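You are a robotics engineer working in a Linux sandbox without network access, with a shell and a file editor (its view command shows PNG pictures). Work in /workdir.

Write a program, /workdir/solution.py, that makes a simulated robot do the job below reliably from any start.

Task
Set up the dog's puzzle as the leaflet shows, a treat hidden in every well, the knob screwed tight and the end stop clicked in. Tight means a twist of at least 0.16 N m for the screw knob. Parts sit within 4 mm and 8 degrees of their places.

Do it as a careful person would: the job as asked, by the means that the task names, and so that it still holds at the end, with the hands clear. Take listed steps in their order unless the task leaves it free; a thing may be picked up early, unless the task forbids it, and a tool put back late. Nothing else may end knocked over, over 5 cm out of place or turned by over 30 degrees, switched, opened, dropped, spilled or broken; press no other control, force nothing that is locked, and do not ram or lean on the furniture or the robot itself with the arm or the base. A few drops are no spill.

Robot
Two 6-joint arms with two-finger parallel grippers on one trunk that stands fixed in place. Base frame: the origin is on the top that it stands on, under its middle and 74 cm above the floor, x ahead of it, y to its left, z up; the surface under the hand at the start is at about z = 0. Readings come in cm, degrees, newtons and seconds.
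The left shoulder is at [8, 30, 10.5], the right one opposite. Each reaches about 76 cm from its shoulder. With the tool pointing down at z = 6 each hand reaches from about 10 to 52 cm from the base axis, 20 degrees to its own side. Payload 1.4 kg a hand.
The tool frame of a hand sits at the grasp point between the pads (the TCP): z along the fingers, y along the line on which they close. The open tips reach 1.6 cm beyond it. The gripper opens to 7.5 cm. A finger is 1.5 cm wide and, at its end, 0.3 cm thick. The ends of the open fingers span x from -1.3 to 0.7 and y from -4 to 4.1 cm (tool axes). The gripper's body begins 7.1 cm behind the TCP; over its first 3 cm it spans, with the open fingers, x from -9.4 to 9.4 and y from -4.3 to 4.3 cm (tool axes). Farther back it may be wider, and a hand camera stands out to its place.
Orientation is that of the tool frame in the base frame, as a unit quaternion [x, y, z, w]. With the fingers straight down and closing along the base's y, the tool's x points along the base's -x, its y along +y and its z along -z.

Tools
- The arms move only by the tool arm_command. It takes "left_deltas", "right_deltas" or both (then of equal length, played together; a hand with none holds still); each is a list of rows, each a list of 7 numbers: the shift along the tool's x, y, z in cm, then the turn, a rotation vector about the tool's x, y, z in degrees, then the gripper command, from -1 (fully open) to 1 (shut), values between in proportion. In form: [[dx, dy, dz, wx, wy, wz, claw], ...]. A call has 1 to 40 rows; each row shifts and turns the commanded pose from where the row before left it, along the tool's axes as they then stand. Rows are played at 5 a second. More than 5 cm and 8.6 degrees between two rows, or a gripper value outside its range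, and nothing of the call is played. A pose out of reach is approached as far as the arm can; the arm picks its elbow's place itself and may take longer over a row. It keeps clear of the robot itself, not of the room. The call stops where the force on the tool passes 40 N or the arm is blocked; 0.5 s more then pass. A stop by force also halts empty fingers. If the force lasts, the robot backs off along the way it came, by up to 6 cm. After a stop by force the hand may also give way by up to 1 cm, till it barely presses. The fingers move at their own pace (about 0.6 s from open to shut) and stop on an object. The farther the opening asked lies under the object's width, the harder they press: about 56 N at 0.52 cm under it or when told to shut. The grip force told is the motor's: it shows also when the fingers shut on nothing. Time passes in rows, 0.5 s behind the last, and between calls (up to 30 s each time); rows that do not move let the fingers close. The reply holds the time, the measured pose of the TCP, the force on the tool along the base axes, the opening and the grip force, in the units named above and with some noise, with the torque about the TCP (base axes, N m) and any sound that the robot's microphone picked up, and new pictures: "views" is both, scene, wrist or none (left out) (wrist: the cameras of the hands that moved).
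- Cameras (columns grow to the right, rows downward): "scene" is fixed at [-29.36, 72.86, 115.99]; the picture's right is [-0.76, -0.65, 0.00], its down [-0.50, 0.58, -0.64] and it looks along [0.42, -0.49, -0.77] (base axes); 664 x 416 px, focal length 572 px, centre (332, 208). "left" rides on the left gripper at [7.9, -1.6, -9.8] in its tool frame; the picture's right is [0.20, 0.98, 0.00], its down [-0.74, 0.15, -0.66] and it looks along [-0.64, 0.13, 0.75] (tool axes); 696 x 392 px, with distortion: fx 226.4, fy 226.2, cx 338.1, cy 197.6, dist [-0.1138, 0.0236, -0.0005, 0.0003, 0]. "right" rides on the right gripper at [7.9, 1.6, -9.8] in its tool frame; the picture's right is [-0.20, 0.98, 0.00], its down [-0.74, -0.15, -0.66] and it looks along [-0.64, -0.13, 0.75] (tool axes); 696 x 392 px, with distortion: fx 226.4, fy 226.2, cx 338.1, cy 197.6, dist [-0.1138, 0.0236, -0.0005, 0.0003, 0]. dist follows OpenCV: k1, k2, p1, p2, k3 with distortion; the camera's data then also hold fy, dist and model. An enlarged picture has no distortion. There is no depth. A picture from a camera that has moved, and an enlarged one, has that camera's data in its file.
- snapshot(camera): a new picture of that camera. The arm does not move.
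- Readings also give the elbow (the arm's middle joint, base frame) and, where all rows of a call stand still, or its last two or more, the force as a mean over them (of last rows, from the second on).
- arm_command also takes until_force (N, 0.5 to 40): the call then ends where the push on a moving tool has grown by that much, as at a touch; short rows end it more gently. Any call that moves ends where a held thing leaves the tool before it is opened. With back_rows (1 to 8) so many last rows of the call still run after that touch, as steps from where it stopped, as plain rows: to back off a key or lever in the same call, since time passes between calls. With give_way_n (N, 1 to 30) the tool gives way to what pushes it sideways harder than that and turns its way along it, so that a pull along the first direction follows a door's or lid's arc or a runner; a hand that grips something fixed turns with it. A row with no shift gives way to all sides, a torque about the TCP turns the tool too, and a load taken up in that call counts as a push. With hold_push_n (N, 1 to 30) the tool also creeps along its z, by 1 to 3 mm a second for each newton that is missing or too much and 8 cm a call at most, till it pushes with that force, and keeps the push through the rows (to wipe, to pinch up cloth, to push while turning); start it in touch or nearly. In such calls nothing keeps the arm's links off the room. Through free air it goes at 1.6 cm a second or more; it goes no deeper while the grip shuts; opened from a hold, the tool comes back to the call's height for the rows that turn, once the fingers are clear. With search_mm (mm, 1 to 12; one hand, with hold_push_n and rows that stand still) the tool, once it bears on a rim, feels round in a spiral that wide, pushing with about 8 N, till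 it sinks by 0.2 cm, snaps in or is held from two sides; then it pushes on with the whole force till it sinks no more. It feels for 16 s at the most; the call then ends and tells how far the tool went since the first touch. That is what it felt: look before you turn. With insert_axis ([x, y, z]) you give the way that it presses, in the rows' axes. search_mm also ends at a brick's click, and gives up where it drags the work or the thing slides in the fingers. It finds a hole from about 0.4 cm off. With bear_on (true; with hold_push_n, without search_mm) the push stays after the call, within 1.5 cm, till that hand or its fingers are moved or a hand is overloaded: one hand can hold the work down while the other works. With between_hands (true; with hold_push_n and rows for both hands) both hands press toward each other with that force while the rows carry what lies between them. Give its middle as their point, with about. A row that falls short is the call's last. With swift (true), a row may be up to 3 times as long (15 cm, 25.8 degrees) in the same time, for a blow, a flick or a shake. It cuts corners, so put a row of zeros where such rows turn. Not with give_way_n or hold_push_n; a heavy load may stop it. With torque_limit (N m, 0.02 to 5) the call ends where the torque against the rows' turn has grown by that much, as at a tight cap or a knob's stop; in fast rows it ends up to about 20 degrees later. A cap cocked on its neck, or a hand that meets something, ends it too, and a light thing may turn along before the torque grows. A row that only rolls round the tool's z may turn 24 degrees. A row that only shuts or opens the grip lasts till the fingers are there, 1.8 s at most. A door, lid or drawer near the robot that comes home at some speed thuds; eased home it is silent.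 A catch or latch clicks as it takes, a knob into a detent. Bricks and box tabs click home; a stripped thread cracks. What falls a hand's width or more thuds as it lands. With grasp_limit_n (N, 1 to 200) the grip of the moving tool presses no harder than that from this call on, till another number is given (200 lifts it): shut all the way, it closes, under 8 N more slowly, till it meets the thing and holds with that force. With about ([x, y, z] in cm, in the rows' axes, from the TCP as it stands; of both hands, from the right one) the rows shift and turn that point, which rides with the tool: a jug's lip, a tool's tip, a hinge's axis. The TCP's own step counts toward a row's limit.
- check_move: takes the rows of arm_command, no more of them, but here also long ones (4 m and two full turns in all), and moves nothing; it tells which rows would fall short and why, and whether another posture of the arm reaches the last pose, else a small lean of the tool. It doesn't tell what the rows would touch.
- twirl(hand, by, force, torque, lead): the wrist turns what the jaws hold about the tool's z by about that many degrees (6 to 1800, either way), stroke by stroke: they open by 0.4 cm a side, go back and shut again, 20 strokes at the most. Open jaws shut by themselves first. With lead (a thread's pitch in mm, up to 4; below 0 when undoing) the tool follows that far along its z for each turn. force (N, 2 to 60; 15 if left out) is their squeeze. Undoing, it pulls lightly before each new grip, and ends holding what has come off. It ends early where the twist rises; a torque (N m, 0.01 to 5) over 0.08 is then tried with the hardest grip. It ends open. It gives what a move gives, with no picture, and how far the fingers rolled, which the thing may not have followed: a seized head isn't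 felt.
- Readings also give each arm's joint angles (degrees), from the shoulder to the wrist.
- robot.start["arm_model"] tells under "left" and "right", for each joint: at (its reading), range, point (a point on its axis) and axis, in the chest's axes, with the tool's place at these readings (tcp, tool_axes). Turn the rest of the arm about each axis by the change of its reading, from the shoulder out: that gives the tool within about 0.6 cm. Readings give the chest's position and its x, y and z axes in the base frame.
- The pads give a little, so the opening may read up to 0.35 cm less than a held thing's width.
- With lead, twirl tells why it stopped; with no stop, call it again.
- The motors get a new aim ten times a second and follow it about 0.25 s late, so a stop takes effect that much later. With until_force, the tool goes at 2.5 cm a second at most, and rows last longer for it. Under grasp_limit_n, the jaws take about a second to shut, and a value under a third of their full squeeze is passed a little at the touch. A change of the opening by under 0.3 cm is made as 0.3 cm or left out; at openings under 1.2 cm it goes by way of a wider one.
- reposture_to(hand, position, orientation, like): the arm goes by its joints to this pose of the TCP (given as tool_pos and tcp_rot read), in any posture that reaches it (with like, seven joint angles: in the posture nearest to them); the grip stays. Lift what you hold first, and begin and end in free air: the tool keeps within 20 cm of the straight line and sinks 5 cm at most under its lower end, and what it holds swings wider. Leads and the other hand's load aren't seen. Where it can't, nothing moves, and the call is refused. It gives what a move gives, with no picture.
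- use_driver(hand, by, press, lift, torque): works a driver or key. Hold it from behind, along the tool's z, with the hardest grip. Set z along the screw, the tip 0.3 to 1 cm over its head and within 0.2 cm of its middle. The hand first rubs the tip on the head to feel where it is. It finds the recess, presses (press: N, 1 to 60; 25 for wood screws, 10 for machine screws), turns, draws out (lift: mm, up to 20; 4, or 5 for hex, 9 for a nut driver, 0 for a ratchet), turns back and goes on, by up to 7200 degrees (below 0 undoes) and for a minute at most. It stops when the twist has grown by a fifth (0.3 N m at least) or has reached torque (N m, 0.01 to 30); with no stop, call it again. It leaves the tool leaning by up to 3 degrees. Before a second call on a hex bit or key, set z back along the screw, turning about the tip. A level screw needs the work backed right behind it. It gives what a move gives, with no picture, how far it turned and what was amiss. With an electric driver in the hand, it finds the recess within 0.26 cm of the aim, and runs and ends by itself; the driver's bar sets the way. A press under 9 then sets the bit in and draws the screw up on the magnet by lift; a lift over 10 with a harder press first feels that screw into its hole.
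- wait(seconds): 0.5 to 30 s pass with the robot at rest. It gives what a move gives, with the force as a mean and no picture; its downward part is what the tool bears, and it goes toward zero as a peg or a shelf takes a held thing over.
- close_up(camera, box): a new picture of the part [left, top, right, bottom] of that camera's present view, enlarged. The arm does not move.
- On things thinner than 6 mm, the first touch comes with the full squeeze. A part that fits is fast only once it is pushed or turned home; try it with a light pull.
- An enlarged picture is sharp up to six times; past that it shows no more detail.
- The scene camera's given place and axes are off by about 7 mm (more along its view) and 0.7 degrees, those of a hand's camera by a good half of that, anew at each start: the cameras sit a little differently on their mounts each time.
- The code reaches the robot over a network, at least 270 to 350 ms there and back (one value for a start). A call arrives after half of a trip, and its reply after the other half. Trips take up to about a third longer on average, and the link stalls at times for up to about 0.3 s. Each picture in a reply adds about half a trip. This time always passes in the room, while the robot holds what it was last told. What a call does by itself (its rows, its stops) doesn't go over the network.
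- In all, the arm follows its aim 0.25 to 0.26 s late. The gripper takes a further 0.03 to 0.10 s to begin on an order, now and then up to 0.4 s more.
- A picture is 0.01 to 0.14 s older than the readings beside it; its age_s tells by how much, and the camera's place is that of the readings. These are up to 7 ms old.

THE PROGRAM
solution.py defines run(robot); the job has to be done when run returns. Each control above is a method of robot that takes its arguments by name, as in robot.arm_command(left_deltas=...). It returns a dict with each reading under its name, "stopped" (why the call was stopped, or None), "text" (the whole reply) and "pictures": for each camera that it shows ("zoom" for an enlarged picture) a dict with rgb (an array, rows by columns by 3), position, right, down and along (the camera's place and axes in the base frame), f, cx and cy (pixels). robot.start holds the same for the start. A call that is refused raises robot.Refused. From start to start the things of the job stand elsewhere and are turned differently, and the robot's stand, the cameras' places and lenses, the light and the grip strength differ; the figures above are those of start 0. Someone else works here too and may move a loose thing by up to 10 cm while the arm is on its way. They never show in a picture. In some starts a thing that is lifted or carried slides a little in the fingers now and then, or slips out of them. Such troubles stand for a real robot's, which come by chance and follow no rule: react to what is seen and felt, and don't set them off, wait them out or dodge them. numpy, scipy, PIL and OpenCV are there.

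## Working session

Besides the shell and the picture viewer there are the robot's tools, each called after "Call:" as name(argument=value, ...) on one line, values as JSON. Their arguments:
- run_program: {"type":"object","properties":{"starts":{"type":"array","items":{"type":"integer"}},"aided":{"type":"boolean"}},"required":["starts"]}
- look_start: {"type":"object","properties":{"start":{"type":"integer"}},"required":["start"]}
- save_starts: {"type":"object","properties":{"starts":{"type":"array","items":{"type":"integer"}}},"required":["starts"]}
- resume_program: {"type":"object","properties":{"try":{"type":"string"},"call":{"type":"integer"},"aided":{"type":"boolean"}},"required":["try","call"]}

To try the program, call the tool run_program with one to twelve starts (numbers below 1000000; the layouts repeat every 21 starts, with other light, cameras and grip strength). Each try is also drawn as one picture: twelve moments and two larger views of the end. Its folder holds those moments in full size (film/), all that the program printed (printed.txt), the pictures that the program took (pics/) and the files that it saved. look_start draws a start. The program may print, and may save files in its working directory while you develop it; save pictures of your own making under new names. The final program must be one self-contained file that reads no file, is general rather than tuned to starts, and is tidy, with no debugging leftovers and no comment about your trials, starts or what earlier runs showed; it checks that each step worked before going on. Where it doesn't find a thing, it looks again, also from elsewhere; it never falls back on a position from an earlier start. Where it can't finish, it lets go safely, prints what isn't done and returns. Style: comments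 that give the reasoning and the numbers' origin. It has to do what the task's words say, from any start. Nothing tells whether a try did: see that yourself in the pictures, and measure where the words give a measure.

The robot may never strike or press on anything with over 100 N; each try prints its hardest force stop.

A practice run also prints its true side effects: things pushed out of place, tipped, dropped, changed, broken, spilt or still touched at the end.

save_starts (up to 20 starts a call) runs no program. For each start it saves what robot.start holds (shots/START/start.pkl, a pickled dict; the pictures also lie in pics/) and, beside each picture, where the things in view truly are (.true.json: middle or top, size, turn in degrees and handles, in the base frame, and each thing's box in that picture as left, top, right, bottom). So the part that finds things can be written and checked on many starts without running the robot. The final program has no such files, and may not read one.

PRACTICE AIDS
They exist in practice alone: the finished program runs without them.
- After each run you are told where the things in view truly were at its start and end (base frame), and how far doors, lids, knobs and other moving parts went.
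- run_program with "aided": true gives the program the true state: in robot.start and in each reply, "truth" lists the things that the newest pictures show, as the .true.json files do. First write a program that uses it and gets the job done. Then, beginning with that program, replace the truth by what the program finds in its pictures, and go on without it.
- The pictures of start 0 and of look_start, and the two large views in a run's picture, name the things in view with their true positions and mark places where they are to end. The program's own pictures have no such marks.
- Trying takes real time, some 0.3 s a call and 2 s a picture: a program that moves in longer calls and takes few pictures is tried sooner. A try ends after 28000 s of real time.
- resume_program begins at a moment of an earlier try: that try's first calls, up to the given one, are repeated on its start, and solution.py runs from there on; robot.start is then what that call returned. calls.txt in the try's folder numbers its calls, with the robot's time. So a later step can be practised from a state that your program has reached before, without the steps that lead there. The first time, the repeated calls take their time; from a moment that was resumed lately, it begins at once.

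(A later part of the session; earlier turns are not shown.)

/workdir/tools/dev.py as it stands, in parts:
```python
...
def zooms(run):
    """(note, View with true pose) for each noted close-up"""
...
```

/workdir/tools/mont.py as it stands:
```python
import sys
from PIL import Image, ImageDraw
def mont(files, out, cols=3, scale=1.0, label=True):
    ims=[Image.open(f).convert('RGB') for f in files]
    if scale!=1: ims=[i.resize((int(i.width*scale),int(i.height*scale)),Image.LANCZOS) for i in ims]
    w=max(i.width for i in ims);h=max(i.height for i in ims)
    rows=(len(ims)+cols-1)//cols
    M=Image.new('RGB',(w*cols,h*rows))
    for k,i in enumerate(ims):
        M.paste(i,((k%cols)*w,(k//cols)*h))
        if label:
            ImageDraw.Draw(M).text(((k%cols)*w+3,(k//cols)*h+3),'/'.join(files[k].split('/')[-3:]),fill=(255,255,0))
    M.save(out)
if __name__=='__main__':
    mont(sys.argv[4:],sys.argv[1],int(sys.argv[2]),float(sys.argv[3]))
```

```bash
cd /workdir && cat src/d_arm.py
```

```text
# ---------------------------------------------------------------------------
# The arms: their kinematics, where they truly are, and how to move them.
# ---------------------------------------------------------------------------

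class Linkage:
    """Closed-form kinematics from robot.start['arm_model']. The joints are, alike for both arms:
    swing about z, shoulder, elbow and wrist pitch, wrist yaw, and roll."""

    def __init__(self, start, name):
        model = start['arm_model'][name]
        self.sign = -1 if name == 'left' else 1
        points = np.array(model['point']) + start['chest position']
        q = self.from_readings(model['at'])
        self.base = np.r_[points[0, :2], points[1, 2]]
        local = (points - self.base) @ rz(q[0])
        self.stem = local[1, 0]
        self.upper, self.fore = norm(local[3] - local[1]), norm(local[4] - local[3])
        self.bend = bearing((local[4] - local[3])[::-2]) - q[1] - q[2]
        self.wrist = (local[5] - local[4]) @ ry(q[1:4].sum())[:, 2]
        self.tip = np.zeros(3)
        self.tip = apply(inv(self.tool(q)), np.array(model['tcp']) + start['chest position'])
        ends = np.array([self.from_readings(end) for end in np.array(model['range']).T])
        self.low, self.high = ends.min(0), ends.max(0)

    def from_readings(self, j):
        return np.array([self.sign * j[0], j[1], j[3], j[4], self.sign * (j[5] - 90), self.sign * j[6]])

    def chain(self, q):
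        """The joints' places and axes, and the tool's pose."""
        R = rz(q[0])
        shoulder = self.base + R[:, 0] * self.stem
        elbow = shoulder + R @ ry(q[1])[:, 2] * self.upper
        wrist = elbow + R @ ry(q[1] + q[2] + self.bend)[:, 2] * self.fore
        pitched = R @ ry(q[1] + q[2] + q[3])
        hub = wrist + pitched[:, 2] * self.wrist
        hand = pitched @ rx(q[4]) @ rz(q[5])
        return (np.array([self.base, shoulder, elbow, wrist, hub, hub]),
                np.array([R[:, 2], R[:, 1], R[:, 1], R[:, 1], pitched[:, 0], hand[:, 2]]),
                pose(hand, hub + hand @ self.tip))

    def tool(self, q):
        return self.chain(q)[2]

    def joints(self, T):
        """The elbow-up posture for a tool pose, whatever the joints' limits; None if too far."""
        hub = T[:3, 3] - T[:3, :3] @ self.tip - self.base
        swing = bearing(hub)
        R = rz(swing).T @ T[:3, :3]
        pitch = np.degrees(np.arctan2(R[0, 2], R[2, 2])) % 360
        v = rz(swing).T @ hub - ry(pitch)[:, 2] * self.wrist - [self.stem, 0, 0]
        c = (v @ v - self.upper ** 2 - self.fore ** 2) / (2 * self.upper * self.fore)
        if abs(c) > 1:
            return None
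        fold = np.arccos(c)
        shoulder = bearing(v[::-2]) - bearing([self.upper + self.fore * c, self.fore * np.sin(fold)])
        elbow = np.degrees(fold) - self.bend
        return np.array([swing, shoulder, elbow, pitch - shoulder - elbow,
                         np.degrees(np.arcsin(-R[1, 2])), bearing(R[1, 1::-1])])

    def weight_torques(self, q):
        """N m about each joint, from rough masses (kg) of the links and the hand."""
        places, axes, T = self.chain(q)
        centres = np.array([places[1:3].mean(0), places[2:4].mean(0), places[3:5].mean(0),
                            apply(T, [-3.5, 0, -10])])
        masses = np.array([1.5, 1.0, 0.5, 1.0]) * (np.arange(4) >= np.array([0, 0, 1, 2, 3, 3])[:, None])
        lever = masses @ centres - masses.sum(1)[:, None] * places
        return 0.098 * (lever[:, 0] * axes[:, 1] - lever[:, 1] * axes[:, 0])


class Calibration:
    """A Kalman filter over the board's place and each arm's reading errors.

    An arm's true pose is its read one with: an offset at each joint, flex under the arm's weight,
    backlash against the last motion, a base that stands a little off, and a local rest that fades
    as the arm moves on. The camera's mount error comes on top. Every view of the board measures
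    their sum, and every view of the fingers the mount."""

    OFFSET, FLEX, LASH, BASE, LOCAL, MOUNT = (slice(6 * i, 6 * i + 6) for i in range(6))
    MEAN = np.array([[0, .4, 0, 0, 0, 0], [0, .04, .07, .5, .6, .6], [-.15, -.04, 0, -.02, -.02, -.05],
                     [0] * 6, [0] * 6, [0] * 6]).ravel()
    SIGMA = np.array([[.6, .7, .7, 2, 2, 2], [1e-3, .03, .05, .3, .5, .6], [.04] * 6,
                      [.7, .7, .4, .6, .9, .3], [.03, .03, .03, .07, .07, .07], [.35] * 3 + [.4] * 3]).ravel()

    def __init__(self):
        self.x = np.r_[np.zeros(3), self.MEAN, self.MEAN]
        self.P = spread(1, 1, 1, *self.SIGMA, *self.SIGMA)

    @staticmethod
    def span(arm):
        first = 3 if arm.name == 'left' else 39
        return slice(first, first + 36)

    @property
    def board(self):
        return pose(rz(self.x[2]), [*self.x[:2], 0])

    def reset_board(self, x, y, yaw, sigma):
        self.x[:3] = x, y, yaw
        self.P[:3] = self.P[:, :3] = 0
        self.P[:3, :3] = spread(sigma, sigma, 1.5 * sigma)

    def fade(self, arm, travel):
        k = np.arange(len(self.x))[self.span(arm)][self.LOCAL]
        keep = np.exp(-travel / 25)
        self.x[k] *= keep
        self.P[k] *= keep
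        self.P[:, k] *= keep
        self.P[k, k] += (1 - keep ** 2) * self.SIGMA[self.LOCAL] ** 2

    def chain(self, arm, q, sense):
        x, link = self.x[self.span(arm)], arm.link
        places, axes, T = link.chain(q + x[self.OFFSET] + x[self.FLEX] * link.weight_torques(q)
                                     + x[self.LASH] * sense)
        stand = shift(*link.base) @ from_step(x[self.BASE]) @ shift(*-link.base)
        return apply(stand, places), axes @ stand[:3, :3].T, stand @ T @ from_step(x[self.LOCAL])

    def mount(self, arm):
        return arm.mount @ from_step(self.x[self.span(arm)][self.MOUNT])

    def camera(self, arm, q, sense):
        """The camera's true pose, and its step (in its own frame) for a step of each unknown."""
        places, axes, T = self.chain(arm, q, sense)
        C = T @ self.mount(arm)
        back = adjoint(inv(C))
        turns = back @ np.r_[np.radians(np.cross(places, axes)).T, axes.T]
        H = np.zeros((6, len(self.x)))
        H[:, self.span(arm)] = np.c_[turns, turns * arm.link.weight_torques(q), turns * sense,
                                     back @ adjoint(shift(*arm.link.base)), back @ adjoint(T), np.eye(6)]
        return C, H

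    def board_seen(self, arm, q, sense):
        """The board's pose in the camera's frame, and its steps likewise."""
        C, H = self.camera(arm, q, sense)
        H = -adjoint(inv(self.board) @ C) @ H
        H[:2, :2], H[5, 2] = rz(-self.x[2])[:2, :2], 1
        return inv(C) @ self.board, H

    def fingers_seen(self, arm):
        """The tool's pose in the camera's frame, and its steps likewise."""
        H = np.zeros((6, len(self.x)))
        H[:, self.span(arm)][:, self.MOUNT] = -adjoint(self.mount(arm))
        return inv(self.mount(arm)), H

    def surprise(self, predict, fit):
        """The squared Mahalanobis distance of a fit from what was expected."""
        T, H = predict()
        miss = to_step(inv(T) @ fit.T)
        return miss @ np.linalg.solve(np.eye(6) + fit.information @ H @ self.P @ H.T, fit.information @ miss)

    def update(self, predict, fit):
        """Take in a fit of what `predict` gives; iterated, as the first errors are degrees."""
        x0 = self.x.copy()
        for _ in range(3):
            T, H = predict()
            gain = self.P @ H.T @ np.linalg.solve(np.eye(6) + fit.information @ H @ self.P @ H.T,
                                                  fit.information)
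            self.x = x0 + gain @ (to_step(inv(T) @ fit.T) + H @ (self.x - x0))
        self.P = self.P - gain @ H @ self.P
        self.P = (self.P + self.P.T) / 2


def upright(position, yaw, lean=0.0, toward=None):
    """A tool pose with the fingers down and the camera looking toward the bearing `yaw`;
    `lean` tips the fingers toward the bearing `toward`."""
    toward = yaw if toward is None else toward
    return pose(rz(toward) @ ry(-lean) @ rz(yaw - toward) @ ry(180), position)


class Arm:
    """One arm. `q` is its posture as read and `aim` the posture that it is commanded to."""

    OPEN = 7.5
    # Friction leaves each joint short of its command by about this much (degrees).
    FRICTION = np.array([0.2, 0.6, 0.3, 0.38, 0.38, 0.36])

    def __init__(self, robot, name, calibration):
        self.robot, self.name, self.calibration = robot, name, calibration
        self.link = Linkage(robot.start, name)
        self.q = self.link.joints(self.read_pose(robot.start))
        self.aim, self.doubt = self.q.copy(), 0.5
        self.sense = np.zeros(6)
        self.claw, self.gap = -1.0, self.OPEN
        self.held = None
        self.reply = robot.start
        self.lens = View(robot.start['pictures'][name])
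        self.lens.white = self.lens.table_colour()
        self.mounts = []
        self.take(robot.start)

    def read_pose(self, reply):
        return pose(Rotation.from_quat(reply[self.name + '_tcp_rot']).as_matrix(), reply[self.name + '_tool_pos'])

    def take(self, reply):
        """Note a reply's readings."""
        read = self.read_pose(reply)
        q = self.link.joints(read)
        if q is None:
            q = self.link.from_readings(reply[self.name + '_joint angles'])
        moved = q - self.q
        # The gears' play is taken up within about 0.3 degrees.
        self.sense = np.clip(self.sense + np.sign(moved) * np.maximum(np.abs(moved) - 0.05, 0) / 0.15, -1, 1)
        self.calibration.fade(self, np.abs(moved).max())
        self.q, self.reply, self.gap = q, reply, reply[self.name + '_finger_gap']
        if self.name in (reply.get('pictures') or {}) and len(self.mounts) < 12:
            self.mounts.append(inv(read) @ View(reply['pictures'][self.name]).told)
            self.mount = self.mounts[0] @ from_step(np.mean([to_step(inv(self.mounts[0]) @ M)
                                                             for M in self.mounts], 0))
        return moved

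    def tool(self, q=None):
        """Where the tool truly is, now or at the readings q."""
        return self.calibration.chain(self, self.q if q is None else q, self.sense)[2]

    def solve(self, T, margin=2.0):
        """The readings at which the tool truly has the pose T; None beyond the joints' limits."""
        want = q = self.link.joints(T)
        for _ in range(2):
            if q is None or (q < self.link.low - 6).any() or (q > self.link.high + 6).any():
                return None
            got = self.link.joints(self.tool(q))
            q = None if got is None else q + want - got
        if q is None or (q < self.link.low + margin).any() or (q > self.link.high - margin).any():
            return None
        return q

    def command(self, rows, **options):
        reply = self.robot.arm_command(**{self.name + '_deltas': rows}, **options)
        return reply, self.take(reply)

    def still(self, count=1):
        return [[0.0] * 6 + [self.claw]] * count

    def lose_aim(self):
        """After a stop or a call that steers itself, the command is known only from the readings."""
        self.aim, self.doubt = self.q + self.FRICTION * self.sense * 0.5, 1.0

    def follow(self, postures, rest=1, free=True, **options):
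        """One row for each posture. Each joint is led by its friction, so that it arrives.
        Returns why the arm stopped, or None."""
        rows, aim, last = [], self.aim, self.q
        for q in postures:
            step = q - last
            led = q + self.FRICTION * np.sign(step)
            # A joint that need not move keeps its command, or it would be dragged off.
            led = np.where(np.abs(step) > 0.04, led, aim + step)
            led = np.clip(led, self.link.low + 0.3, self.link.high - 0.3)
            delta = to_step(inv(self.link.tool(aim)) @ self.link.tool(led))
            parts = int(max(norm(delta[:3]) / 4.7, norm(delta[3:]) / 8.2)) + 1
            for k in range(parts):
                a, b = (self.link.tool(aim + (led - aim) * j / parts) for j in (k, k + 1))
                rows.append([*map(float, to_step(inv(a) @ b)), self.claw])
            aim, last = led, q
        rows += self.still(rest)
        views = options.pop('views', None)
        before = self.q
        for first in range(0, len(rows), 40):
            extra = {'views': views} if views and first + 40 >= len(rows) else {}
            reply, _ = self.command(rows[first:first + 40], **options, **extra)
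            if reply['stopped']:
                self.lose_aim()
                return reply['stopped']
        self.aim = aim
        if len(postures) > 1:
            ending = postures[-1] - postures[max(len(postures) - 3, 0)]
            self.sense = np.where(np.abs(ending) > 0.5, np.sign(ending), self.sense)
        if free:
            # Where a joint was driven, it rests one friction short of the true command.
            driven = np.abs(aim - last) > 0.9 * self.FRICTION
            driven &= np.abs(last - before) > 0.04
            self.aim = aim + driven * self.doubt * (self.q - last)
            self.doubt = max(0.6 * self.doubt, 0.6)
        return None

    def line(self, T, step=2.0, start=None):
        """Postures along the straight way to the true pose T; None if it leaves the arm's reach."""
        start = self.tool(start)
        delta = to_step(inv(start) @ T)
        n = int(max(norm(delta[:3]) / step, norm(delta[3:]) / 5)) + 1
        postures = [self.solve(start @ from_step(delta * (k + 1) / n), 0.8) for k in range(n)]
        return None if any(q is None for q in postures) else postures

    def grip(self, gap, force=None):
        self.claw = self.claw_for(gap)
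        self.command(self.still(2), **({'grasp_limit_n': force} if force else {}))

    def claw_for(self, gap):
        return float(np.clip(1 - 2 * gap / self.OPEN, -1, 1))

    def view(self, picture=None):
        """A picture of the hand's camera; a new one if none is given."""
        picture = picture or self.robot.snapshot(camera=self.name)['pictures'][self.name]
        view = View(picture, self.lens.white)
        view.arm, view.sense, view.gap = self, self.sense, self.gap
        view.q = self.link.joints(view.told @ inv(self.mount))
        return self.locate(view)

    def locate(self, view):
        """Give a view the camera's true pose, as well as it is known by now."""
        view.mount = self.calibration.mount(self)
        view.pose = self.calibration.camera(self, view.q, view.sense)[0]
        view.blocked = [apply(inv(view.mount), piece) for piece in fingers(view.gap) + hand_body(view.gap)]
        return view

    def close_up(self, points, pad=12):
        """An enlarged picture of these points; past six times it would show no more."""
        uv = self.lens.pixels(apply(inv(self.tool() @ self.calibration.mount(self)), points))
        size = self.lens.size
        half = size / 2 * np.clip(((np.ptp(uv, axis=0) + 2 * pad) / size).max(), 1 / 6, 0.9)
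        middle = np.clip((uv.min(0) + uv.max(0)) / 2, half, size - 1 - half)
        box = [int(round(v)) for v in (*middle - half, *middle + half)]
        return self.view(self.robot.close_up(camera=self.name, box=box)['pictures']['zoom'])

    def find_fingers(self, view):
        """Learn how the camera sits on its mount from the outline of the fingers."""
        def edges_of(T):
            edges = outline(fingers(view.gap), T, 'dark', 0.1)
            return edges[edges.point[:, 2] > -4]

        T, H = self.calibration.fingers_seen(self)
        prior = H @ self.calibration.P @ H.T + spread(*[0.03] * 6)
        fit = fit_pose(view, edges_of, T, prior, coarse_pose(view, edges_of, T, prior))
        if fit.share > 0.6:
            # The wedge is only modelled to about 0.03 cm and 0.4 degrees.
            doubt = spread(0.03, 0.02, 0.03, 0.4, 0.4, 0.4)
            fit.information = np.linalg.solve(np.eye(6) + fit.information @ doubt, fit.information)
            self.calibration.update(lambda: self.calibration.fingers_seen(self), fit)
        return fit.share > 0.6

    def skin(self, q, gap):
        """Points on the fingers, on the rest of the hand, and on the wrist and forearm."""
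        places, axes, T = self.calibration.chain(self, q, self.sense)
        tips, body = hand_skin(round(gap, 1), round(self.mount[1, 3], 1))
        # The wrist's yaw motor sticks out 10.5 cm ahead; it and the forearm are 7 cm thick.
        spine = np.array(between(places[4] + 9 * axes[4], places[4], 2) + between(places[3], places[2], 3))
        links = (spine[:, None] + 3.5 * np.array([axes[3], -axes[3], [0, 0, -1]])).reshape(-1, 3)
        nose = places[4] + 10.5 * axes[4] + 3.5 * np.array([axes[3], -axes[3], T[:3, 2]])
        return apply(T, tips), apply(T, body), np.vstack([links, nose])


@cache
def hand_skin(gap, camera_y):
    def lines(corners, step):
        return [p for a, b in itertools.combinations(corners, 2) for p in [a] + between(a, b, step)]

    def thinned(points, step):
        points = np.array(points)
        return points[np.unique(np.round(points / step), axis=0, return_index=True)[1]]

    tips = [p for piece in fingers(gap) for p in lines(piece, 0.4)]
    # The camera is a 2.4 cm cube on a stalk that comes from the wrist.
    camera = np.array([8.6, camera_y, -10.7])
    body = [p for piece in hand_body(gap) for p in lines(piece, 1.0)]
    body += lines(camera + block(*[(-1.5, 1.5)] * 3), 1.0) + between(camera, np.array([-1.0, 0, -15]), 1.0)
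    return np.vstack([thinned(tips, 0.5), *fingers(gap)]), thinned(body, 1.4)
```

```bash
cd /workdir && cat src/e_world.py; cat tools/build.sh tools/dev.py tools/logio.py exp/rec.py; cat tmp/t_det.py tmp/cm.py
```

```text
# ---------------------------------------------------------------------------
# What is where: the board, the loose parts, and what the hands must keep clear of.
# ---------------------------------------------------------------------------

@dataclass(eq=False)
class Thing:
    """A part that was seen: where, how well its shape matched, and from how far."""

    part: Part
    pose: np.ndarray
    quality: float = 1.0
    distance: float = 0.0

    @property
    def middle(self):
        return apply(self.pose, [0, 0, self.part.height / 2])

    def pieces(self, T=np.eye(4)):
        return [apply(T @ self.pose, piece) for piece in self.part.pieces]


def board_features():
    edges = circle_edges(0.78, TOP, STOP_HOLE, 'dark', 20) + circle_edges(0.54, TOP, PEG_HOLE, 'dark', 16)
    for well in DISC_WELLS + SLIDE_WELLS:
        edges += circle_edges(WELL_RADIUS, TOP, well, 'dark')
    for colour, well in RING_WELLS.items():
        edges += circle_edges(2.94, TOP + 0.02, well, colour)
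    for s in (-1, 1):
        edges += line_edges((-19, 10 * s, TOP), (19, 10 * s, TOP), (0, s, 0), 'wood')
        edges += line_edges((19 * s, -10, TOP), (19 * s, 10, TOP), (s, 0, 0), 'wood')
    return edges


class Grid:
    """Square cells over the table; the first index goes with x."""

    LOW, HIGH = np.array([-20.0, -90.0]), np.array([80.0, 90.0])

    def __init__(self, cell):
        self.cell = cell
        self.shape = tuple(np.round((self.HIGH - self.LOW) / cell).astype(int))
        x, y = np.meshgrid(*(low + cell * np.arange(n) for low, n in zip(self.LOW, self.shape)), indexing='ij')
        self.points = np.stack([x, y, 0 * x], -1)

    def index(self, P):
        k = np.clip(np.round((P[..., :2] - self.LOW) / self.cell).astype(int), 0, np.array(self.shape) - 1)
        return k[..., 0], k[..., 1]

    def paint(self, image, corners, value):
        corners = np.round(8 * (corners[:, 1::-1] - self.LOW[::-1]) / self.cell).astype(np.int32)
        cv2.fillConvexPoly(image, cv2.convexHull(corners), float(value), shift=3)

    def disc(self, radius):
        k = np.arange(-round(radius / self.cell), round(radius / self.cell) + 1)
        return (np.hypot(*np.meshgrid(k, k)) <= k[-1] + 0.3).astype(np.uint8)

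    def opened(self, mask, radius):
        return cv2.morphologyEx(mask.astype(np.uint8), cv2.MORPH_OPEN, self.disc(radius))


COARSE, FINE = Grid(0.5), Grid(0.25)


class Heights:
    """How high things stand over the table, with their outlines widened by each margin."""

    MARGINS = (0.25, 0.6, 1.2, 2.0)

    def __init__(self, heights):
        self.widened = [cv2.dilate(heights, FINE.disc(margin)) for margin in self.MARGINS]

    def room(self, points, level):
        return (points[:, 2] - self.widened[level][FINE.index(points)]).min()


class World:
    FEATURES = board_features()

    def __init__(self):
        self.calibration = Calibration()
        self.loose = []    # things in the base frame
        self.placed = []   # things in the board's frame
        # For each cell of the table: was it ever seen bare, and what covers it in the best view?
        self.bare = np.zeros(COARSE.shape, bool)
        self.cover = {name: np.zeros(COARSE.shape, bool) for name in ('wood', 'white', 'red')}
        self.seen_from = np.full(COARSE.shape, np.inf)

    @property
    def board(self):
        return self.calibration.board

    def board_edges(self, view, T, held=None):
        """The board's edges that show: on its far sides, and behind nothing."""
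        edges = self.FEATURES
        near_side = ((inv(T)[:3, 3] - edges.point) * edges.out).sum(1) > -0.5
        edges = edges[~((edges.colour == 'wood') & near_side)]
        pieces = [apply(T, piece) for piece in FITTINGS] + view.blocked
        pieces += [piece for thing in self.placed if thing.part is not TREAT for piece in thing.pieces(T)]
        pieces += held.pieces(inv(view.mount)) if held else []
        return edges[~covered(apply(T, edges.point), pieces, 0.01)]

    def search_board(self, view, doubt):
        """Look for a wooden rectangle amid table, then tell its ends apart by the wells. `doubt` is
        how far off (cm) the view's own pose may put it."""
        points = COARSE.points[::2, ::2] + [0, 0, TOP]
        uv = view.project(points)
        evidence = (view.read(view.map('wood'), uv) - view.read(view.map('table'), uv)) * view.sees(points)
        x, y = np.meshgrid(np.arange(-25.0, 26), np.arange(-25.0, 26), indexing='ij')
        best = (-np.inf,)
        for yaw in range(0, 180, 4):
            outside = (np.abs(np.stack([x, y], -1) @ rz(yaw)[:2, :2]) - [19, 10]).max(-1)
            kernel = np.where(outside < 0, 1.0, -1.5 * ((outside > 1) & (outside < 4)))
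            score = cv2.filter2D(evidence, -1, kernel, borderType=cv2.BORDER_CONSTANT)
            score[(np.abs(points[..., :2] - [30, 0]) > [22, 45]).any(-1)] = -np.inf
            best = max(best, (score.max(), yaw, *points.reshape(-1, 3)[score.argmax(), :2]))
        prior = spread(doubt, doubt, 0.3 * doubt, doubt, doubt, 4)
        fits = []
        for yaw in (best[1], best[1] - 180):
            T = inv(view.pose) @ pose(rz(yaw), [*best[2:], 0])
            edges_of = partial(self.board_edges, view, held=view.arm and view.arm.held)
            fits.append(fit_pose(view, edges_of, T, prior, coarse_pose(view, edges_of, T, prior)))
        worse, fit = sorted(fits, key=lambda f: f.count)
        if fit.count < 70 or fit.share < 0.4 or fit.count < 1.3 * worse.count:
            return False
        middle = view.at_height(view.pixels(apply(fit.T, [0, 0, TOP])), TOP)
        self.calibration.reset_board(*middle[:2], yaw_of(view.pose @ fit.T), doubt)
        return True

    def see_board(self, view):
        """Fit the board in a hand's picture and learn from it. True if it was seen, False if it
        isn't where it should be, None if too little of it would show."""
        arm, calibration = view.arm, self.calibration
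        predict = partial(calibration.board_seen, arm, view.q, view.sense)
        edges_of = partial(self.board_edges, view, held=arm.held)
        T, H = predict()
        prior = 2 * H @ calibration.P @ H.T + spread(0.1, 0.1, 0.02, 0.05, 0.05, 0.2)
        fit = fit_pose(view, edges_of, T, prior, reaches=(5, 3, 2))
        if fit.expected < 70:
            return None
        if fit.share < 0.75:
            prior += spread(0.5, 0.5, 0, 0, 0, 1)
            fit = fit_pose(view, edges_of, T, prior, coarse_pose(view, edges_of, T, prior))
        if fit.share < 0.6 or fit.count < 45:
            return False
        if calibration.surprise(predict, fit) > 40:
            calibration.P[:3, :3] += spread(0.3, 0.3, 1)   # it has been nudged
        calibration.update(predict, fit)
        arm.locate(view)
        return True

    def on_board(self, point):
        return (np.abs(apply(inv(self.board), point)[:2]) < [19, 10]).all()

    def note_table(self, view):
        distance = norm(COARSE.points - view.pose[:3, 3])
        uv = view.project(COARSE.points)
        seen = view.sees(COARSE.points) & (distance < 3.2 * view.pose[2, 3])
        self.bare |= seen & (view.read(view.map('table'), uv) > 0.6)
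        better = seen & (distance / view.pose[2, 3] < self.seen_from)
        self.seen_from[better] = distance[better] / view.pose[2, 3]
        for name, mask in self.cover.items():
            mask[better] = view.read(view.map(name), uv)[better] > 0.5

    def tall(self):
        """The leaflet, the kibble box and whatever else stands at the back: wide stretches where
        the table has never been seen and that reach to its far edge."""
        mask = (~self.bare & (COARSE.points[..., 0] > 38)).astype(np.uint8)
        COARSE.paint(mask, apply(self.board, SLAB * 1.1), 0)
        for thing in self.loose:
            if thing.quality > 0.75 and thing.part in (TREAT, DISC):
                COARSE.paint(mask, ring(thing.part.radius + 3, 0, thing.middle), 0)
        labels = cv2.connectedComponents(COARSE.opened(mask, 3.5))[1]
        core = np.isin(labels, labels[-1]) & (labels > 0)
        # Opening has rounded off the corners.
        return (cv2.dilate(core.astype(np.uint8), COARSE.disc(1.5)) & mask) > 0

    def sightings(self, view, parts):
        """Every blob of the picture that has the colour and the shape of one of these parts."""
        found = []
        for colour in {part.colour for part in parts}:
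            mask = ((view.map(colour) > 0.45) & view.free).astype(np.uint8)
            count, labels, boxes, centres = cv2.connectedComponentsWithStats(mask)
            for k in range(1, count):
                corners = np.array([boxes[k, :2], boxes[k, :2] + boxes[k, 2:4]])
                if boxes[k, 4] < 20:
                    continue
                window = window_round(view, corners, 3 + 0.5 * boxes[k, 2:4].max())
                matches = [self.match(view, part, labels[window] == k, window, centres[k])
                           for part in parts if part.colour == colour]
                best = max(matches, key=lambda thing: thing.quality if thing else 0)
                if best and best.quality > 0.55:
                    found.append(best)
        return found

    def match(self, view, part, blob, window, centre):
        """The pose in which a part covers a blob best, or None if the size is all wrong."""
        floors = part.floors
        if self.on_board(view.at_height(centre, TOP + 0.3)):
            floors = (TOP, *floors)
        distance = norm(view.at_height(centre, floors[0] + 1) - view.pose[:3, 3])
        best = None
        for rest, liking in part.rests:
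            if liking < 1 and (distance > 45 or (best and best.quality > 0.8)):
                break
            for floor in floors:
                P = shift(z=floor) @ rest
                P = shift(*view.at_height(centre, floor + 1)[:2] - apply(P, [0, 0, part.height / 2])[:2]) @ P
                drawn = sketch(view, part, inv(view.pose) @ P, window).sum()
                if not (0.3 * drawn < blob.sum() < 2 * drawn and -15 < P[0, 3] < 72 and abs(P[1, 3]) < 85):
                    continue
                middle = shift(*apply(P, [0, 0, part.height / 2]))
                period = part.period if liking == 1 else 360
                for yaw in np.linspace(0, period, int(period / 12) or 1, endpoint=False):
                    Q, quality = match_blob(view, part, blob, window, middle @ pose(rz(yaw)) @ inv(middle) @ P)
                    quality *= liking * (1 if floor == floors[0] else 0.96)
                    if not best or quality > best.quality:
                        best = Thing(part, Q, quality, distance / view.zoom)
        return best

    def notice(self, view, parts):
        """Bring the list of loose things up to date with a picture."""
        self.note_table(view)
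        found = self.sightings(view, parts)
        for old in [thing for thing in self.loose if thing.part in parts]:
            sight = view.pose[:3, 3] - old.middle
            again = [new for new in found if new.part.colour == old.part.colour
                     and norm(np.cross(new.middle - old.middle, unit(sight))) < 1.5 + 0.3 * old.part.radius]
            for new in again[:1]:
                if new.quality + 0.003 * (old.distance - new.distance) > old.quality - 0.1:
                    self.loose.remove(old)
                else:
                    found.remove(new)
            # From steeply above nothing hides it: if its colour isn't there, it has gone.
            if not again and unit(sight)[2] > 0.65 and norm(sight) < 60:
                colour = filled(view, old.part, old.pose)
                if colour is not None and colour < 0.15:
                    self.loose.remove(old)
        tall = self.tall()
        home = [thing.middle for thing in self.placed]
        for new in found:
            local = apply(inv(self.board), new.middle)
            in_well = new.part is TREAT and min(norm(local[:2] - well) for well in WELLS) < WELL_RADIUS
            known = any(norm(local - middle) < 1.5 for middle in home)
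            if not (in_well or known or tall[COARSE.index(new.middle)]):
                self.loose.append(new)

    def likeliest(self, part):
        """The things that may be this part, best first. Pictures on the leaflet match badly
        unless seen from afar, so near sightings count for more."""
        tall = self.tall()
        things = [t for t in self.loose if t.part is part and not tall[COARSE.index(t.middle)]]
        return sorted(things, key=lambda thing: 0.002 * thing.distance - thing.quality)

    def heights(self, idle, without=None):
        """The height map for one arm, while the arm `idle` stands still."""
        tall, hidden = self.tall(), ~self.bare
        # The leaflet leans back by over 20 degrees; the red box stands straight.
        heights = np.minimum(np.cumsum(tall, 0) * COARSE.cell * 2.6 + 1, 40) * tall
        heights[tall & (cv2.dilate(COARSE.opened(self.cover['red'] & hidden, 1), COARSE.disc(3)) > 0)] = 40
        for name, width, height in (('white', 1.5, TRAY_RIM), ('wood', 1.0, RACK_TOP)):
            mask = hidden & self.cover[name]
            if name == 'white':
                mask = cv2.morphologyEx(mask.astype(np.uint8), cv2.MORPH_CLOSE, COARSE.disc(1.5)) & hidden
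            heights = np.maximum(heights, height * COARSE.opened(mask, width))
        heights = cv2.resize(heights.astype(np.float32), FINE.shape[::-1], interpolation=cv2.INTER_NEAREST)
        if without:
            under = np.zeros_like(heights)
            FINE.paint(under, ring(without.part.radius + 1, 0, without.middle), 1)
            foot = apply(without.pose, without.part.corners)[:, 2].min()
            heights[under > 0] = np.minimum(heights[under > 0], max(foot, 0))
        pieces = [apply(self.board, piece) for piece in [SLAB, *FITTINGS]] + MAST
        pieces += [piece for thing in self.placed for piece in thing.pieces(self.board)]
        pieces += [piece for thing in self.loose if thing is not without and thing.quality > 0.62
                   for piece in thing.pieces()]
        pieces.append(np.vstack([*idle.skin(idle.q, idle.gap), ring(6.5, 45, idle.link.base)]))
        stack = np.zeros_like(heights)
        for piece in sorted(pieces, key=lambda piece: piece[:, 2].max()):
            FINE.paint(stack, piece, piece[:, 2].max())
        return Heights(np.maximum(heights, stack))
#!/bin/bash
# build.sh [experiment file]: concatenates the sources (and recorder + experiment) into solution.py
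cd /workdir
if [ -z "$1" ]; then cat src/*.py > solution.py; else cat src/*.py exp/rec.py "$@" > solution.py; fi
python3 -m py_compile solution.py
import sys,glob,types
sys.path[:0]=['/workdir/tools','/workdir/exp']
from logio import *
_src=''.join(open(f).read() for f in sorted(glob.glob('/workdir/src/*.py')))
open('/workdir/tmp/sol_dev.py','w').write(_src)
sys.path.insert(0,'/workdir/tmp')
import sol_dev as S
from sol_dev import *
np.set_printoptions(suppress=True,linewidth=170,precision=3)
def draw(view,edges,T,k=1,col=(255,0,255),im=None):
    if im is None: im=cv2.resize(view.rgb.astype(np.uint8),None,fx=k,fy=k,interpolation=cv2.INTER_CUBIC)
    for u in view.pixels(apply(T,edges.point)):
        cv2.circle(im,(int((u[0]+.5)*k),int((u[1]+.5)*k)),1 if k>2 else 0,col,-1)
    return im
def sheet(ims,cols,out='/workdir/tmp/a.png'):
    h=max(i.shape[0] for i in ims);w=max(i.shape[1] for i in ims)
    M=np.zeros((h*((len(ims)+cols-1)//cols),w*cols,3),np.uint8)
    for n,i in enumerate(ims): M[n//cols*h:n//cols*h+i.shape[0],n%cols*w:n%cols*w+i.shape[1]]=i
    cv2.imwrite(out,M[...,::-1])
def zooms(run):
    """(note, View with true pose) for each noted close-up"""
    L=load(run); out=[]
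    for i,(n,k,r) in enumerate(L):
        if n=='note' and i+1<len(L) and L[i+1][0]=='close_up':
            v=View(unpack(L[i+1][2]['pictures']['zoom']),k.get('white'))
            if 'pose' in k: v.pose=k['pose']
            v.box=L[i+1][1]['box']; out.append((k,v))
    return out
def label(im,t):
    im=np.ascontiguousarray(im.astype(np.uint8)); cv2.putText(im,t,(4,14),0,.5,(255,0,0),1); return im
import pickle,cv2,numpy as np
def unpack(p):
    p=dict(p)
    if 'png' in p: p['rgb']=cv2.imdecode(np.frombuffer(p.pop('png'),np.uint8),1)
    return p
def load(run):
    return pickle.load(open(f'/workdir/runs/{run}/log.pkl','rb'))
def pics(L,cam):
    return [(i,r,unpack(r['pictures'][cam])) for i,(n,k,r) in enumerate(L) if r and r.get('pictures') and cam in r['pictures']]
def proj(p,P):
    d=np.asarray(P,float)-p['position']; z=d@p['along']; x=d@p['right']/z; y=d@p['down']/z
    if 'dist' in p:
        k1,k2,p1,p2,k3=p['dist']; r=x*x+y*y; g=1+k1*r+k2*r*r+k3*r**3
        x,y=x*g+2*p1*x*y+p2*(r+2*x*x), y*g+p1*(r+2*y*y)+2*p2*x*y
    return np.stack([p['cx']+p['f']*x,p['cy']+p.get('fy',p['f'])*y],-1)
import pickle, cv2
class Rec:
    """development only: records every call and reply"""
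    def __init__(s, robot):
        s.r = robot; s.start = robot.start; s.Refused = robot.Refused; s.log = [('start', {}, s._pack(robot.start))]
    def _pack(s, r):
        if not isinstance(r, dict): return r
        d = dict(r)
        if d.get('pictures'):
            d['pictures'] = {k: {**{a: b for a, b in p.items() if a != 'rgb'}, 'png': cv2.imencode('.png', p['rgb'])[1].tobytes()} for k, p in d['pictures'].items()}
        return d
    def __getattr__(s, n):
        f = getattr(s.r, n)
        def g(**k):
            r = f(**k); s.log.append((n, k, s._pack(r))); return r
        return g
    def note(s, tag, **k):
        s.log.append(('note', dict(k, tag=tag), None))
    def save(s):
        pickle.dump(s.log, open('log.pkl', 'wb'))
import sys,time,json; sys.path.insert(0,'/workdir/tools')
from dev import *
ims=[]
for st in range(20):
    D=pickle.load(open(f'/workdir/shots/{st}/start.pkl','rb')); W=World()
    tr=[t for c in('scene','left','right') for t in json.load(open(f'/workdir/shots/{st}/pics/000_{c}.true.json'))['things']]
    b=[t for t in tr if 'board' in t['name']][0]
    v=View(D['pictures']['scene']); t0=time.time(); ok=W.search_board(v,1.5); t1=time.time()
    e=W.calibration.x[:3]-[*b['centre'][:2],b['yaw']]; e[2]=wrap(e[2])
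    F=W.sightings(v,PARTS); t2=time.time(); out=[]
    for f in F:
        d=[norm(f.middle[:2]-t['centre'][:2]) for t in tr if f.part.name.split()[-1] in t['name'] and 'centre' in t]
        out.append(f"{f.part.colour[:3]}{'' if d and min(d)<4.5 else '?'}{f.quality*100:.0f}")
    print(st,ok,e.round(1),'%.1f %.1f'%(t1-t0,t2-t1),' '.join(sorted(out)))
import sys; sys.path.insert(0,'/workdir/tools')
from dev import *
PAL=dict(table=(150,170,190),white=(255,255,255),black=(0,0,0),wood=(220,180,110),treat=(140,70,20),orange=(255,130,0),yellow=(255,255,0),red=(255,0,0),green=(0,200,0),teal=(0,170,160),blue=(0,0,255),purple=(170,0,220))
def classes(v):
    M=np.stack([v.map(k) for k in PAL],-1); im=np.array(list(PAL.values()),np.uint8)[M.argmax(-1)]; im[M.max(-1)<.5]=(255,0,255); return im
if __name__=='__main__':
    Z=zooms('007_start13'); ims=[]
    for i in (8,12,14,15,17,20,23,30,31,32,34,37,39,42,45,51):
        v=Z[i][1]; ims.append(cv2.resize(classes(v),None,fx=.4,fy=.4,interpolation=cv2.INTER_NEAREST))
    for s in (0,3,7,9):
        D=pickle.load(open(f'/workdir/shots/{s}/start.pkl','rb'))
        for c in ('left','right'): ims.append(cv2.resize(classes(View(D['pictures'][c])),None,fx=.4,fy=.4,interpolation=cv2.INTER_NEAREST))
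    sheet(ims,4)
```

View /workdir/start0/pics/000_scene.png

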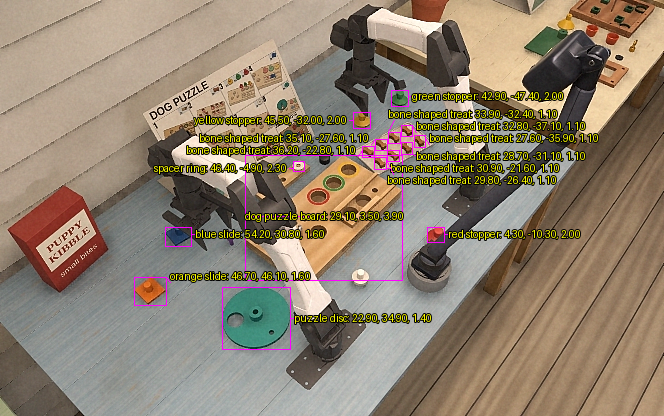

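```bash
cd /workdir && ls runs runs/007_start13 runs/005_start0 shots/0 shots/0/pics exp tmp | head -150; cat shots/0/pics/000_scene.true.json | head -c 3500; cat exp/e3.py
```

```text
exp:
e1.py
e2.py
e3.py
e3run.py
e4run.py
e5run.py
kin0.py
rec.py

runs:
001_start0
003_start13
003_start17
004_start0
005_start0
005_start11
005_start13
006_start13
007_start13
008_start0
008_start13

runs/005_start0:
calls.txt
film
film.png
log.pkl
pics
printed.txt
solution.py

runs/007_start13:
calls.txt
dbg.txt
film
film.png
log.pkl
pics
printed.txt
solution.py

shots/0:
pics
start.pkl

shots/0/pics:
000_left.json
000_left.png
000_left.true.json
000_right.json
000_right.png
000_right.true.json
000_scene.json
000_scene.png
000_scene.true.json

tmp:
a.png
b.png
bba.py
bfit.pkl
bfit.py
bfit.txt
c.png
cal.pkl
cal.py
cm.py
col.py
fing.pkl
fing.py
fing0.py
gm.py
mast.py
meas.py
meas2.py
rect.py
sol_dev.py
st.py
t_det.py
z.py
z2.py
{"time_s": 0.0, "things": [{"name": "dog puzzle board", "centre": [29.1, 3.5, 3.9], "size": [38.0, 20.0, 7.9], "yaw": -89.0, "tilt": 0, "foot_top_z": [0.0, 7.9], "box": [245, 155, 402, 280]}, {"name": "bone shaped treat", "centre": [30.9, -21.6, 1.1], "size": [3.4, 1.9, 1.4], "yaw": -15.0, "tilt": 0, "foot_top_z": [0.4, 1.8], "box": [374, 157, 386, 169]}, {"name": "bone shaped treat", "centre": [29.8, -26.4, 1.1], "size": [3.4, 1.9, 1.4], "yaw": -9.0, "tilt": 0, "foot_top_z": [0.4, 1.8], "box": [387, 150, 399, 161]}, {"name": "bone shaped treat", "centre": [28.7, -31.1, 1.1], "size": [3.4, 1.9, 1.4], "yaw": -17.0, "tilt": 0, "foot_top_z": [0.4, 1.8], "box": [401, 142, 412, 154]}, {"name": "bone shaped treat", "centre": [27.6, -35.9, 1.1], "size": [3.4, 1.9, 1.4], "yaw": -21.0, "tilt": 0, "foot_top_z": [0.4, 1.8], "box": [414, 135, 425, 147]}, {"name": "bone shaped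 treat", "centre": [36.2, -22.8, 1.1], "size": [3.4, 1.9, 1.4], "yaw": -5.0, "tilt": 0, "foot_top_z": [0.4, 1.8], "box": [362, 146, 374, 157]}, {"name": "bone shaped treat", "centre": [35.1, -27.6, 1.1], "size": [3.4, 1.9, 1.4], "yaw": -12.0, "tilt": 0, "foot_top_z": [0.4, 1.8], "box": [375, 139, 387, 150]}, {"name": "bone shaped treat", "centre": [33.9, -32.4, 1.1], "size": [3.4, 1.9, 1.4], "yaw": -11.0, "tilt": 0, "foot_top_z": [0.4, 1.8], "box": [388, 132, 400, 143]}, {"name": "bone shaped treat", "centre": [32.8, -37.1, 1.1], "size": [3.4, 1.9, 1.4], "yaw": -12.0, "tilt": 0, "foot_top_z": [0.4, 1.8], "box": [401, 125, 412, 136]}, {"name": "red stopper", "centre": [4.3, -10.3, 2.0], "size": [5.1, 5.1, 3.9], "yaw": 16.0, "tilt": 0, "foot_top_z": [0.0, 3.9], "box": [427, 227, 444, 242]}, {"name": "green stopper", "centre": [42.9, -47.4, 2.0], "size": [5.1, 5.1, 3.9], "yaw": -100.0, "tilt": 0, "foot_top_z": [0.0, 3.9], "box": [391, 90, 408, 106]}, {"name": "yellow stopper", "centre": [45.5, -32.0, 2.0], "size": [5.1, 5.1, 3.9], "yaw": -9.0, "tilt": 0, "foot_top_z": [0.0, 3.9], "box": [353, 112, 370, 128]}, {"name": "blue slide", "centre": [54.2, 30.8, 1.6], "size": [5.4, 5.0, 3.2], "yaw": 80.0, "tilt": 0, "foot_top_z": [0.0, 3.2], "box": [165, 227, 191, 246]}, {"name": "orange slide", "centre": [46.7, 46.1, 1.6], "size": [5.4, 5.0, 3.2], "yaw": 177.0, "tilt": 0, "foot_top_z": [0.0, 3.2], "box": [134, 277, 166, 305]}, {"name": "spacer ring", "centre": [46.4, -4.9, 2.3], "size": [3.2, 3.0, 0.5], "yaw": -92.0, "tilt": 0, "foot_top_z": [2.0, 2.5], "box": [293, 161, 304, 171]}, {"name": "puzzle disc", "centre": [22.9, 34.9, 1.4], "size": [15.2, 15.2, 2.8], "yaw": 143.0, "tilt": 0, "foot_top_z": [0.0, 2.8], "box": [222, 287, 290, 349]}]}def board_all():
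    E=Edges()
    for w in DISC_WELLS+SLIDE_WELLS: E=E+circle_edges(WELL_RADIUS,TOP,w,'dark')
    for c,w in RING_WELLS.items(): E=E+circle_edges(2.92,TOP,w,c)
    E=E+circle_edges(.76,TOP,STOP_HOLE,'dark',20)+circle_edges(.53,TOP,PEG_HOLE,'dark',20)
    for s in (-1,1): E=E+line_edges((-19,10*s,TOP),(19,10*s,TOP),(0,s,0),'wood')+line_edges((19*s,-10,TOP),(19*s,10,TOP),(s,0,0),'wood')
    return E
E0=board_all()
def edges_of(T):
    k=~covered(apply(T,E0.point),[apply(T,o) for o in RAILS],0.008)
    return E0[k&~((E0.colour=='wood')&(((inv(T)[:3,3]-E0.point)*E0.out).sum(1)>-0.5))]
rng=np.random.default_rng(0)
LOG=open('dbg.txt','w')
def log(*a): print(*a,file=LOG,flush=True)
def see(arm):
    v=arm.view(); cal=arm.calibration
    poly=np.array([[273,150],[140,262],[200,392],[460,392],[510,320],[403,170],[380,295],[255,315]],float)
    if arm.name=='right': poly[:,0]=684-poly[:,0]
    ray=v.rays(poly)*10; v.gripper=[ray[[0,1,2,7]],ray[[2,3,4,6,7]],ray[[4,5,6]]]
    pred=lambda:cal.board_seen(arm,v.q,v.sense)
    T0,H=pred(); prior=H@cal.P@H.T*2
    f=fit_pose(v,edges_of,T0,prior,coarse_pose(v,edges_of,T0,prior,rng))
    if f.count>60 and f.share>.7: cal.update(pred,f)
    log(arm.name,'see',f.count,round(f.share,2),to_step(inv(arm.mount@T0)@arm.mount@f.T)[3:].round(2),(apply(arm.mount@f.T@inv(arm.mount@T0),[0,0,3])-[0,0,3]).round(2))
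    return v
def go(arm,T):
    q=arm.solve(T)
    if q is None: log('unreachable',T[:3,3]); return False
    n=int(np.abs(q-arm.q).max()/4)+2
    s=arm.follow([arm.q+(q-arm.q)*(1-np.cos(np.pi*(k+1)/n))/2 for k in range(n)],rest=2)
    log(arm.name,'go',s,(arm.q-q).round(2),(arm.tool()[:3,3]-T[:3,3]).round(2))
    return True
def calibrate(R,arm,b,count=8):
    arm.white=View(R.start['pictures'][arm.name]).table_colour()
    go(arm,upright(arm.link.base+[26,0,5],0)); n=0
    while n<count:
        p=np.array([b[0]+rng.uniform(-8,8),b[1]+rng.uniform(-18,18),rng.uniform(13,20)])
        az=bearing(p-arm.link.base); T=upright(p,az+rng.uniform(-90,90)*(n%2),rng.uniform(-25,10)*(n%3>0),az)
        if arm.solve(T,4) is None or norm((p-arm.link.base)[:2])<24 or p[1]*arm.link.sign>8: continue
        go(arm,T); see(arm); n+=1
def park(arm):
    go(arm,upright(arm.link.base+[24,0,5],0)); s=-arm.link.sign
    go(arm,upright(arm.link.base+[10,s*20,4],s*63))
def zoom(R,arm,P,size,tag):
    v=arm.view(); uv=v.project(np.array([P]))[0]; h=max(size*226/norm(P-v.pose[:3,3])/2,30)
    box=[int(max(uv[0]-h*1.4,0)),int(max(uv[1]-h,0)),int(min(uv[0]+h*1.4,695)),int(min(uv[1]+h,391))]
    if box[2]-box[0]<20 or box[3]-box[1]<20: return
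    R.note(tag,pose=v.pose,mount=arm.calibration.mount(arm),board=arm.calibration.board,white=arm.white,tools={a.name:a.tool() for a in ARMS},gaps={a.name:a.gap for a in ARMS})
    R.close_up(camera=arm.name,box=box)
def setup(robot):
    global ARMS
    R=Rec(robot); cal=Calibration()
    b=[t for t in robot.start['truth'] if 'board' in t['name']][0]
    cal.reset_board(*b['centre'][:2],b['yaw'],.2)
    ARMS=L,Rr=Arm(R,'left',cal),Arm(R,'right',cal)
    for arm in ARMS:
        calibrate(R,arm,b['centre']); park(arm)
    log(cal.x[:3].round(2),cal.x[3:].reshape(-1,6).round(2))
    return R,cal,L,Rr
```

```bash
cd /workdir && ls runs/007_start13/pics | head -100 | tr '\n' ' '; ls runs/001_start0/pics runs/003_start13/pics runs/004_start0/pics | tr '\n' ' '; cat > tmp/z3.py <<'E'
import sys; sys.path.insert(0,'/workdir/tools')
from dev import *
Z=zooms('007_start13')
print([(i,z[0]['tag']) for i,z in enumerate(Z)])
E
python3 tmp/z3.py
```

```text
000_left.json 000_left.png 000_right.json 000_right.png 000_scene.json 000_scene.png 004_left.json 004_left.png 006_left.json 006_left.png 009_left.json 009_left.png 012_left.json 012_left.png 015_left.json 015_left.png 017_left.json 017_left.png 020_left.json 020_left.png 023_left.json 023_left.png 030_right.json 030_right.png 033_right.json 033_right.png 035_right.json 035_right.png 038_right.json 038_right.png 041_right.json 041_right.png 043_right.json 043_right.png 046_right.json 046_right.png 049_right.json 049_right.png 056_left.json 056_left.png 057_zoom.json 057_zoom.png 058_left.json 058_left.png 059_zoom.json 059_zoom.png 061_left.json 061_left.png 062_zoom.json 062_zoom.png 064_left.json 064_left.png 065_zoom.json 065_zoom.png 067_left.json 067_left.png 068_zoom.json 068_zoom.png 072_left.json 072_left.png 073_zoom.json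 073_zoom.png 075_left.json 075_left.png 076_zoom.json 076_zoom.png 079_left.json 079_left.png 080_zoom.json 080_zoom.png 083_left.json 083_left.png 084_zoom.json 084_zoom.png 088_left.json 088_left.png 089_zoom.json 089_zoom.png 092_left.json 092_left.png 093_zoom.json 093_zoom.png 095_left.json 095_left.png 096_zoom.json 096_zoom.png 099_left.json 099_left.png 100_zoom.json 100_zoom.png 102_left.json 102_left.png 103_zoom.json 103_zoom.png 106_left.json 106_left.png 107_zoom.json 107_zoom.png 109_left.json 109_left.png runs/001_start0/pics: 000_left.json 000_left.png 000_right.json 000_right.png 000_scene.json 000_scene.png 001_zoom.json 001_zoom.png 002_zoom.json 002_zoom.png 003_zoom.json 003_zoom.png 004_zoom.json 004_zoom.png 005_zoom.json 005_zoom.png 006_zoom.json 006_zoom.png 007_zoom.json 007_zoom.png 008_zoom.json 008_zoom.png 009_zoom.json 009_zoom.png 010_zoom.json 010_zoom.png 011_zoom.json 011_zoom.png 013_zoom.json 013_zoom.png 014_zoom.json 014_zoom.png 015_zoom.json 015_zoom.png 016_zoom.json 016_zoom.png  runs/003_start13/pics: 000_left.json 000_left.png 000_right.json 000_right.png 000_scene.json 000_scene.png 001_zoom.json 001_zoom.png 002_zoom.json 002_zoom.png 003_zoom.json 003_zoom.png 004_zoom.json 004_zoom.png 005_zoom.json 005_zoom.png 006_zoom.json 006_zoom.png  runs/004_start0/pics: 000_left.json 000_left.png 000_right.json 000_right.png 000_scene.json 000_scene.png [(0, 'tip'), (1, 'tip'), (2, 'tip'), (3, 'tip'), (4, 'tip'), (5, 'disc top'), (6, 'disc mid'), (7, 'hub top'), (8, 'hub mid'), (9, 'hub low'), (10, 'blue top'), (11, 'blue mid'), (12, 'blue low'), (13, 'stop top'), (14, 'stop mid'), (15, 'stop low'), (16, 'peg top'), (17, 'peg mid'), (18, 'peg low'), (19, 'post top'), (20, 'post mid'), (21, 'post low'), (22, 'rack top'), (23, 'rack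 mid'), (24, 'rack low'), (25, 'tip'), (26, 'tip'), (27, 'tip'), (28, 'tip'), (29, 'tip'), (30, 'knob top'), (31, 'knob mid'), (32, 'knob low'), (33, 'red top'), (34, 'red mid'), (35, 'red low'), (36, 'treat top'), (37, 'treat mid'), (38, 'treat low'), (39, 'tray top'), (40, 'tray mid'), (41, 'ring top'), (42, 'ring mid'), (43, 'ring low'), (44, 'channel top'), (45, 'channel mid'), (46, 'channel low'), (47, 'channel2 top'), (48, 'channel2 mid'), (49, 'channel2 low'), (50, 'well top'), (51, 'well mid'), (52, 'well low')]
```

View /workdir/start0/pics/000_right.png

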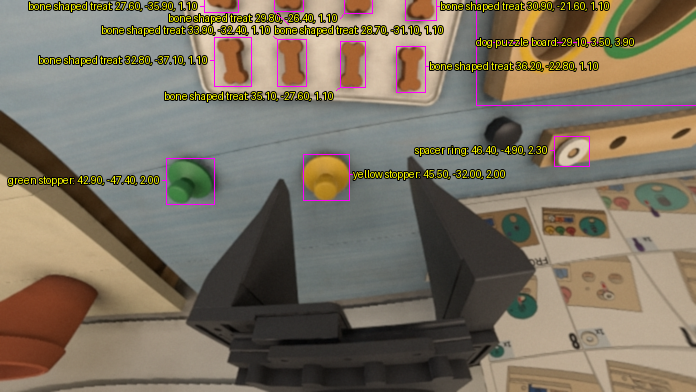

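```bash
cd /workdir && python3 tools/mont.py tmp/a.png 3 0.9 runs/003_start13/pics/00[1-6]_zoom.png
```

```text
(no output)
```

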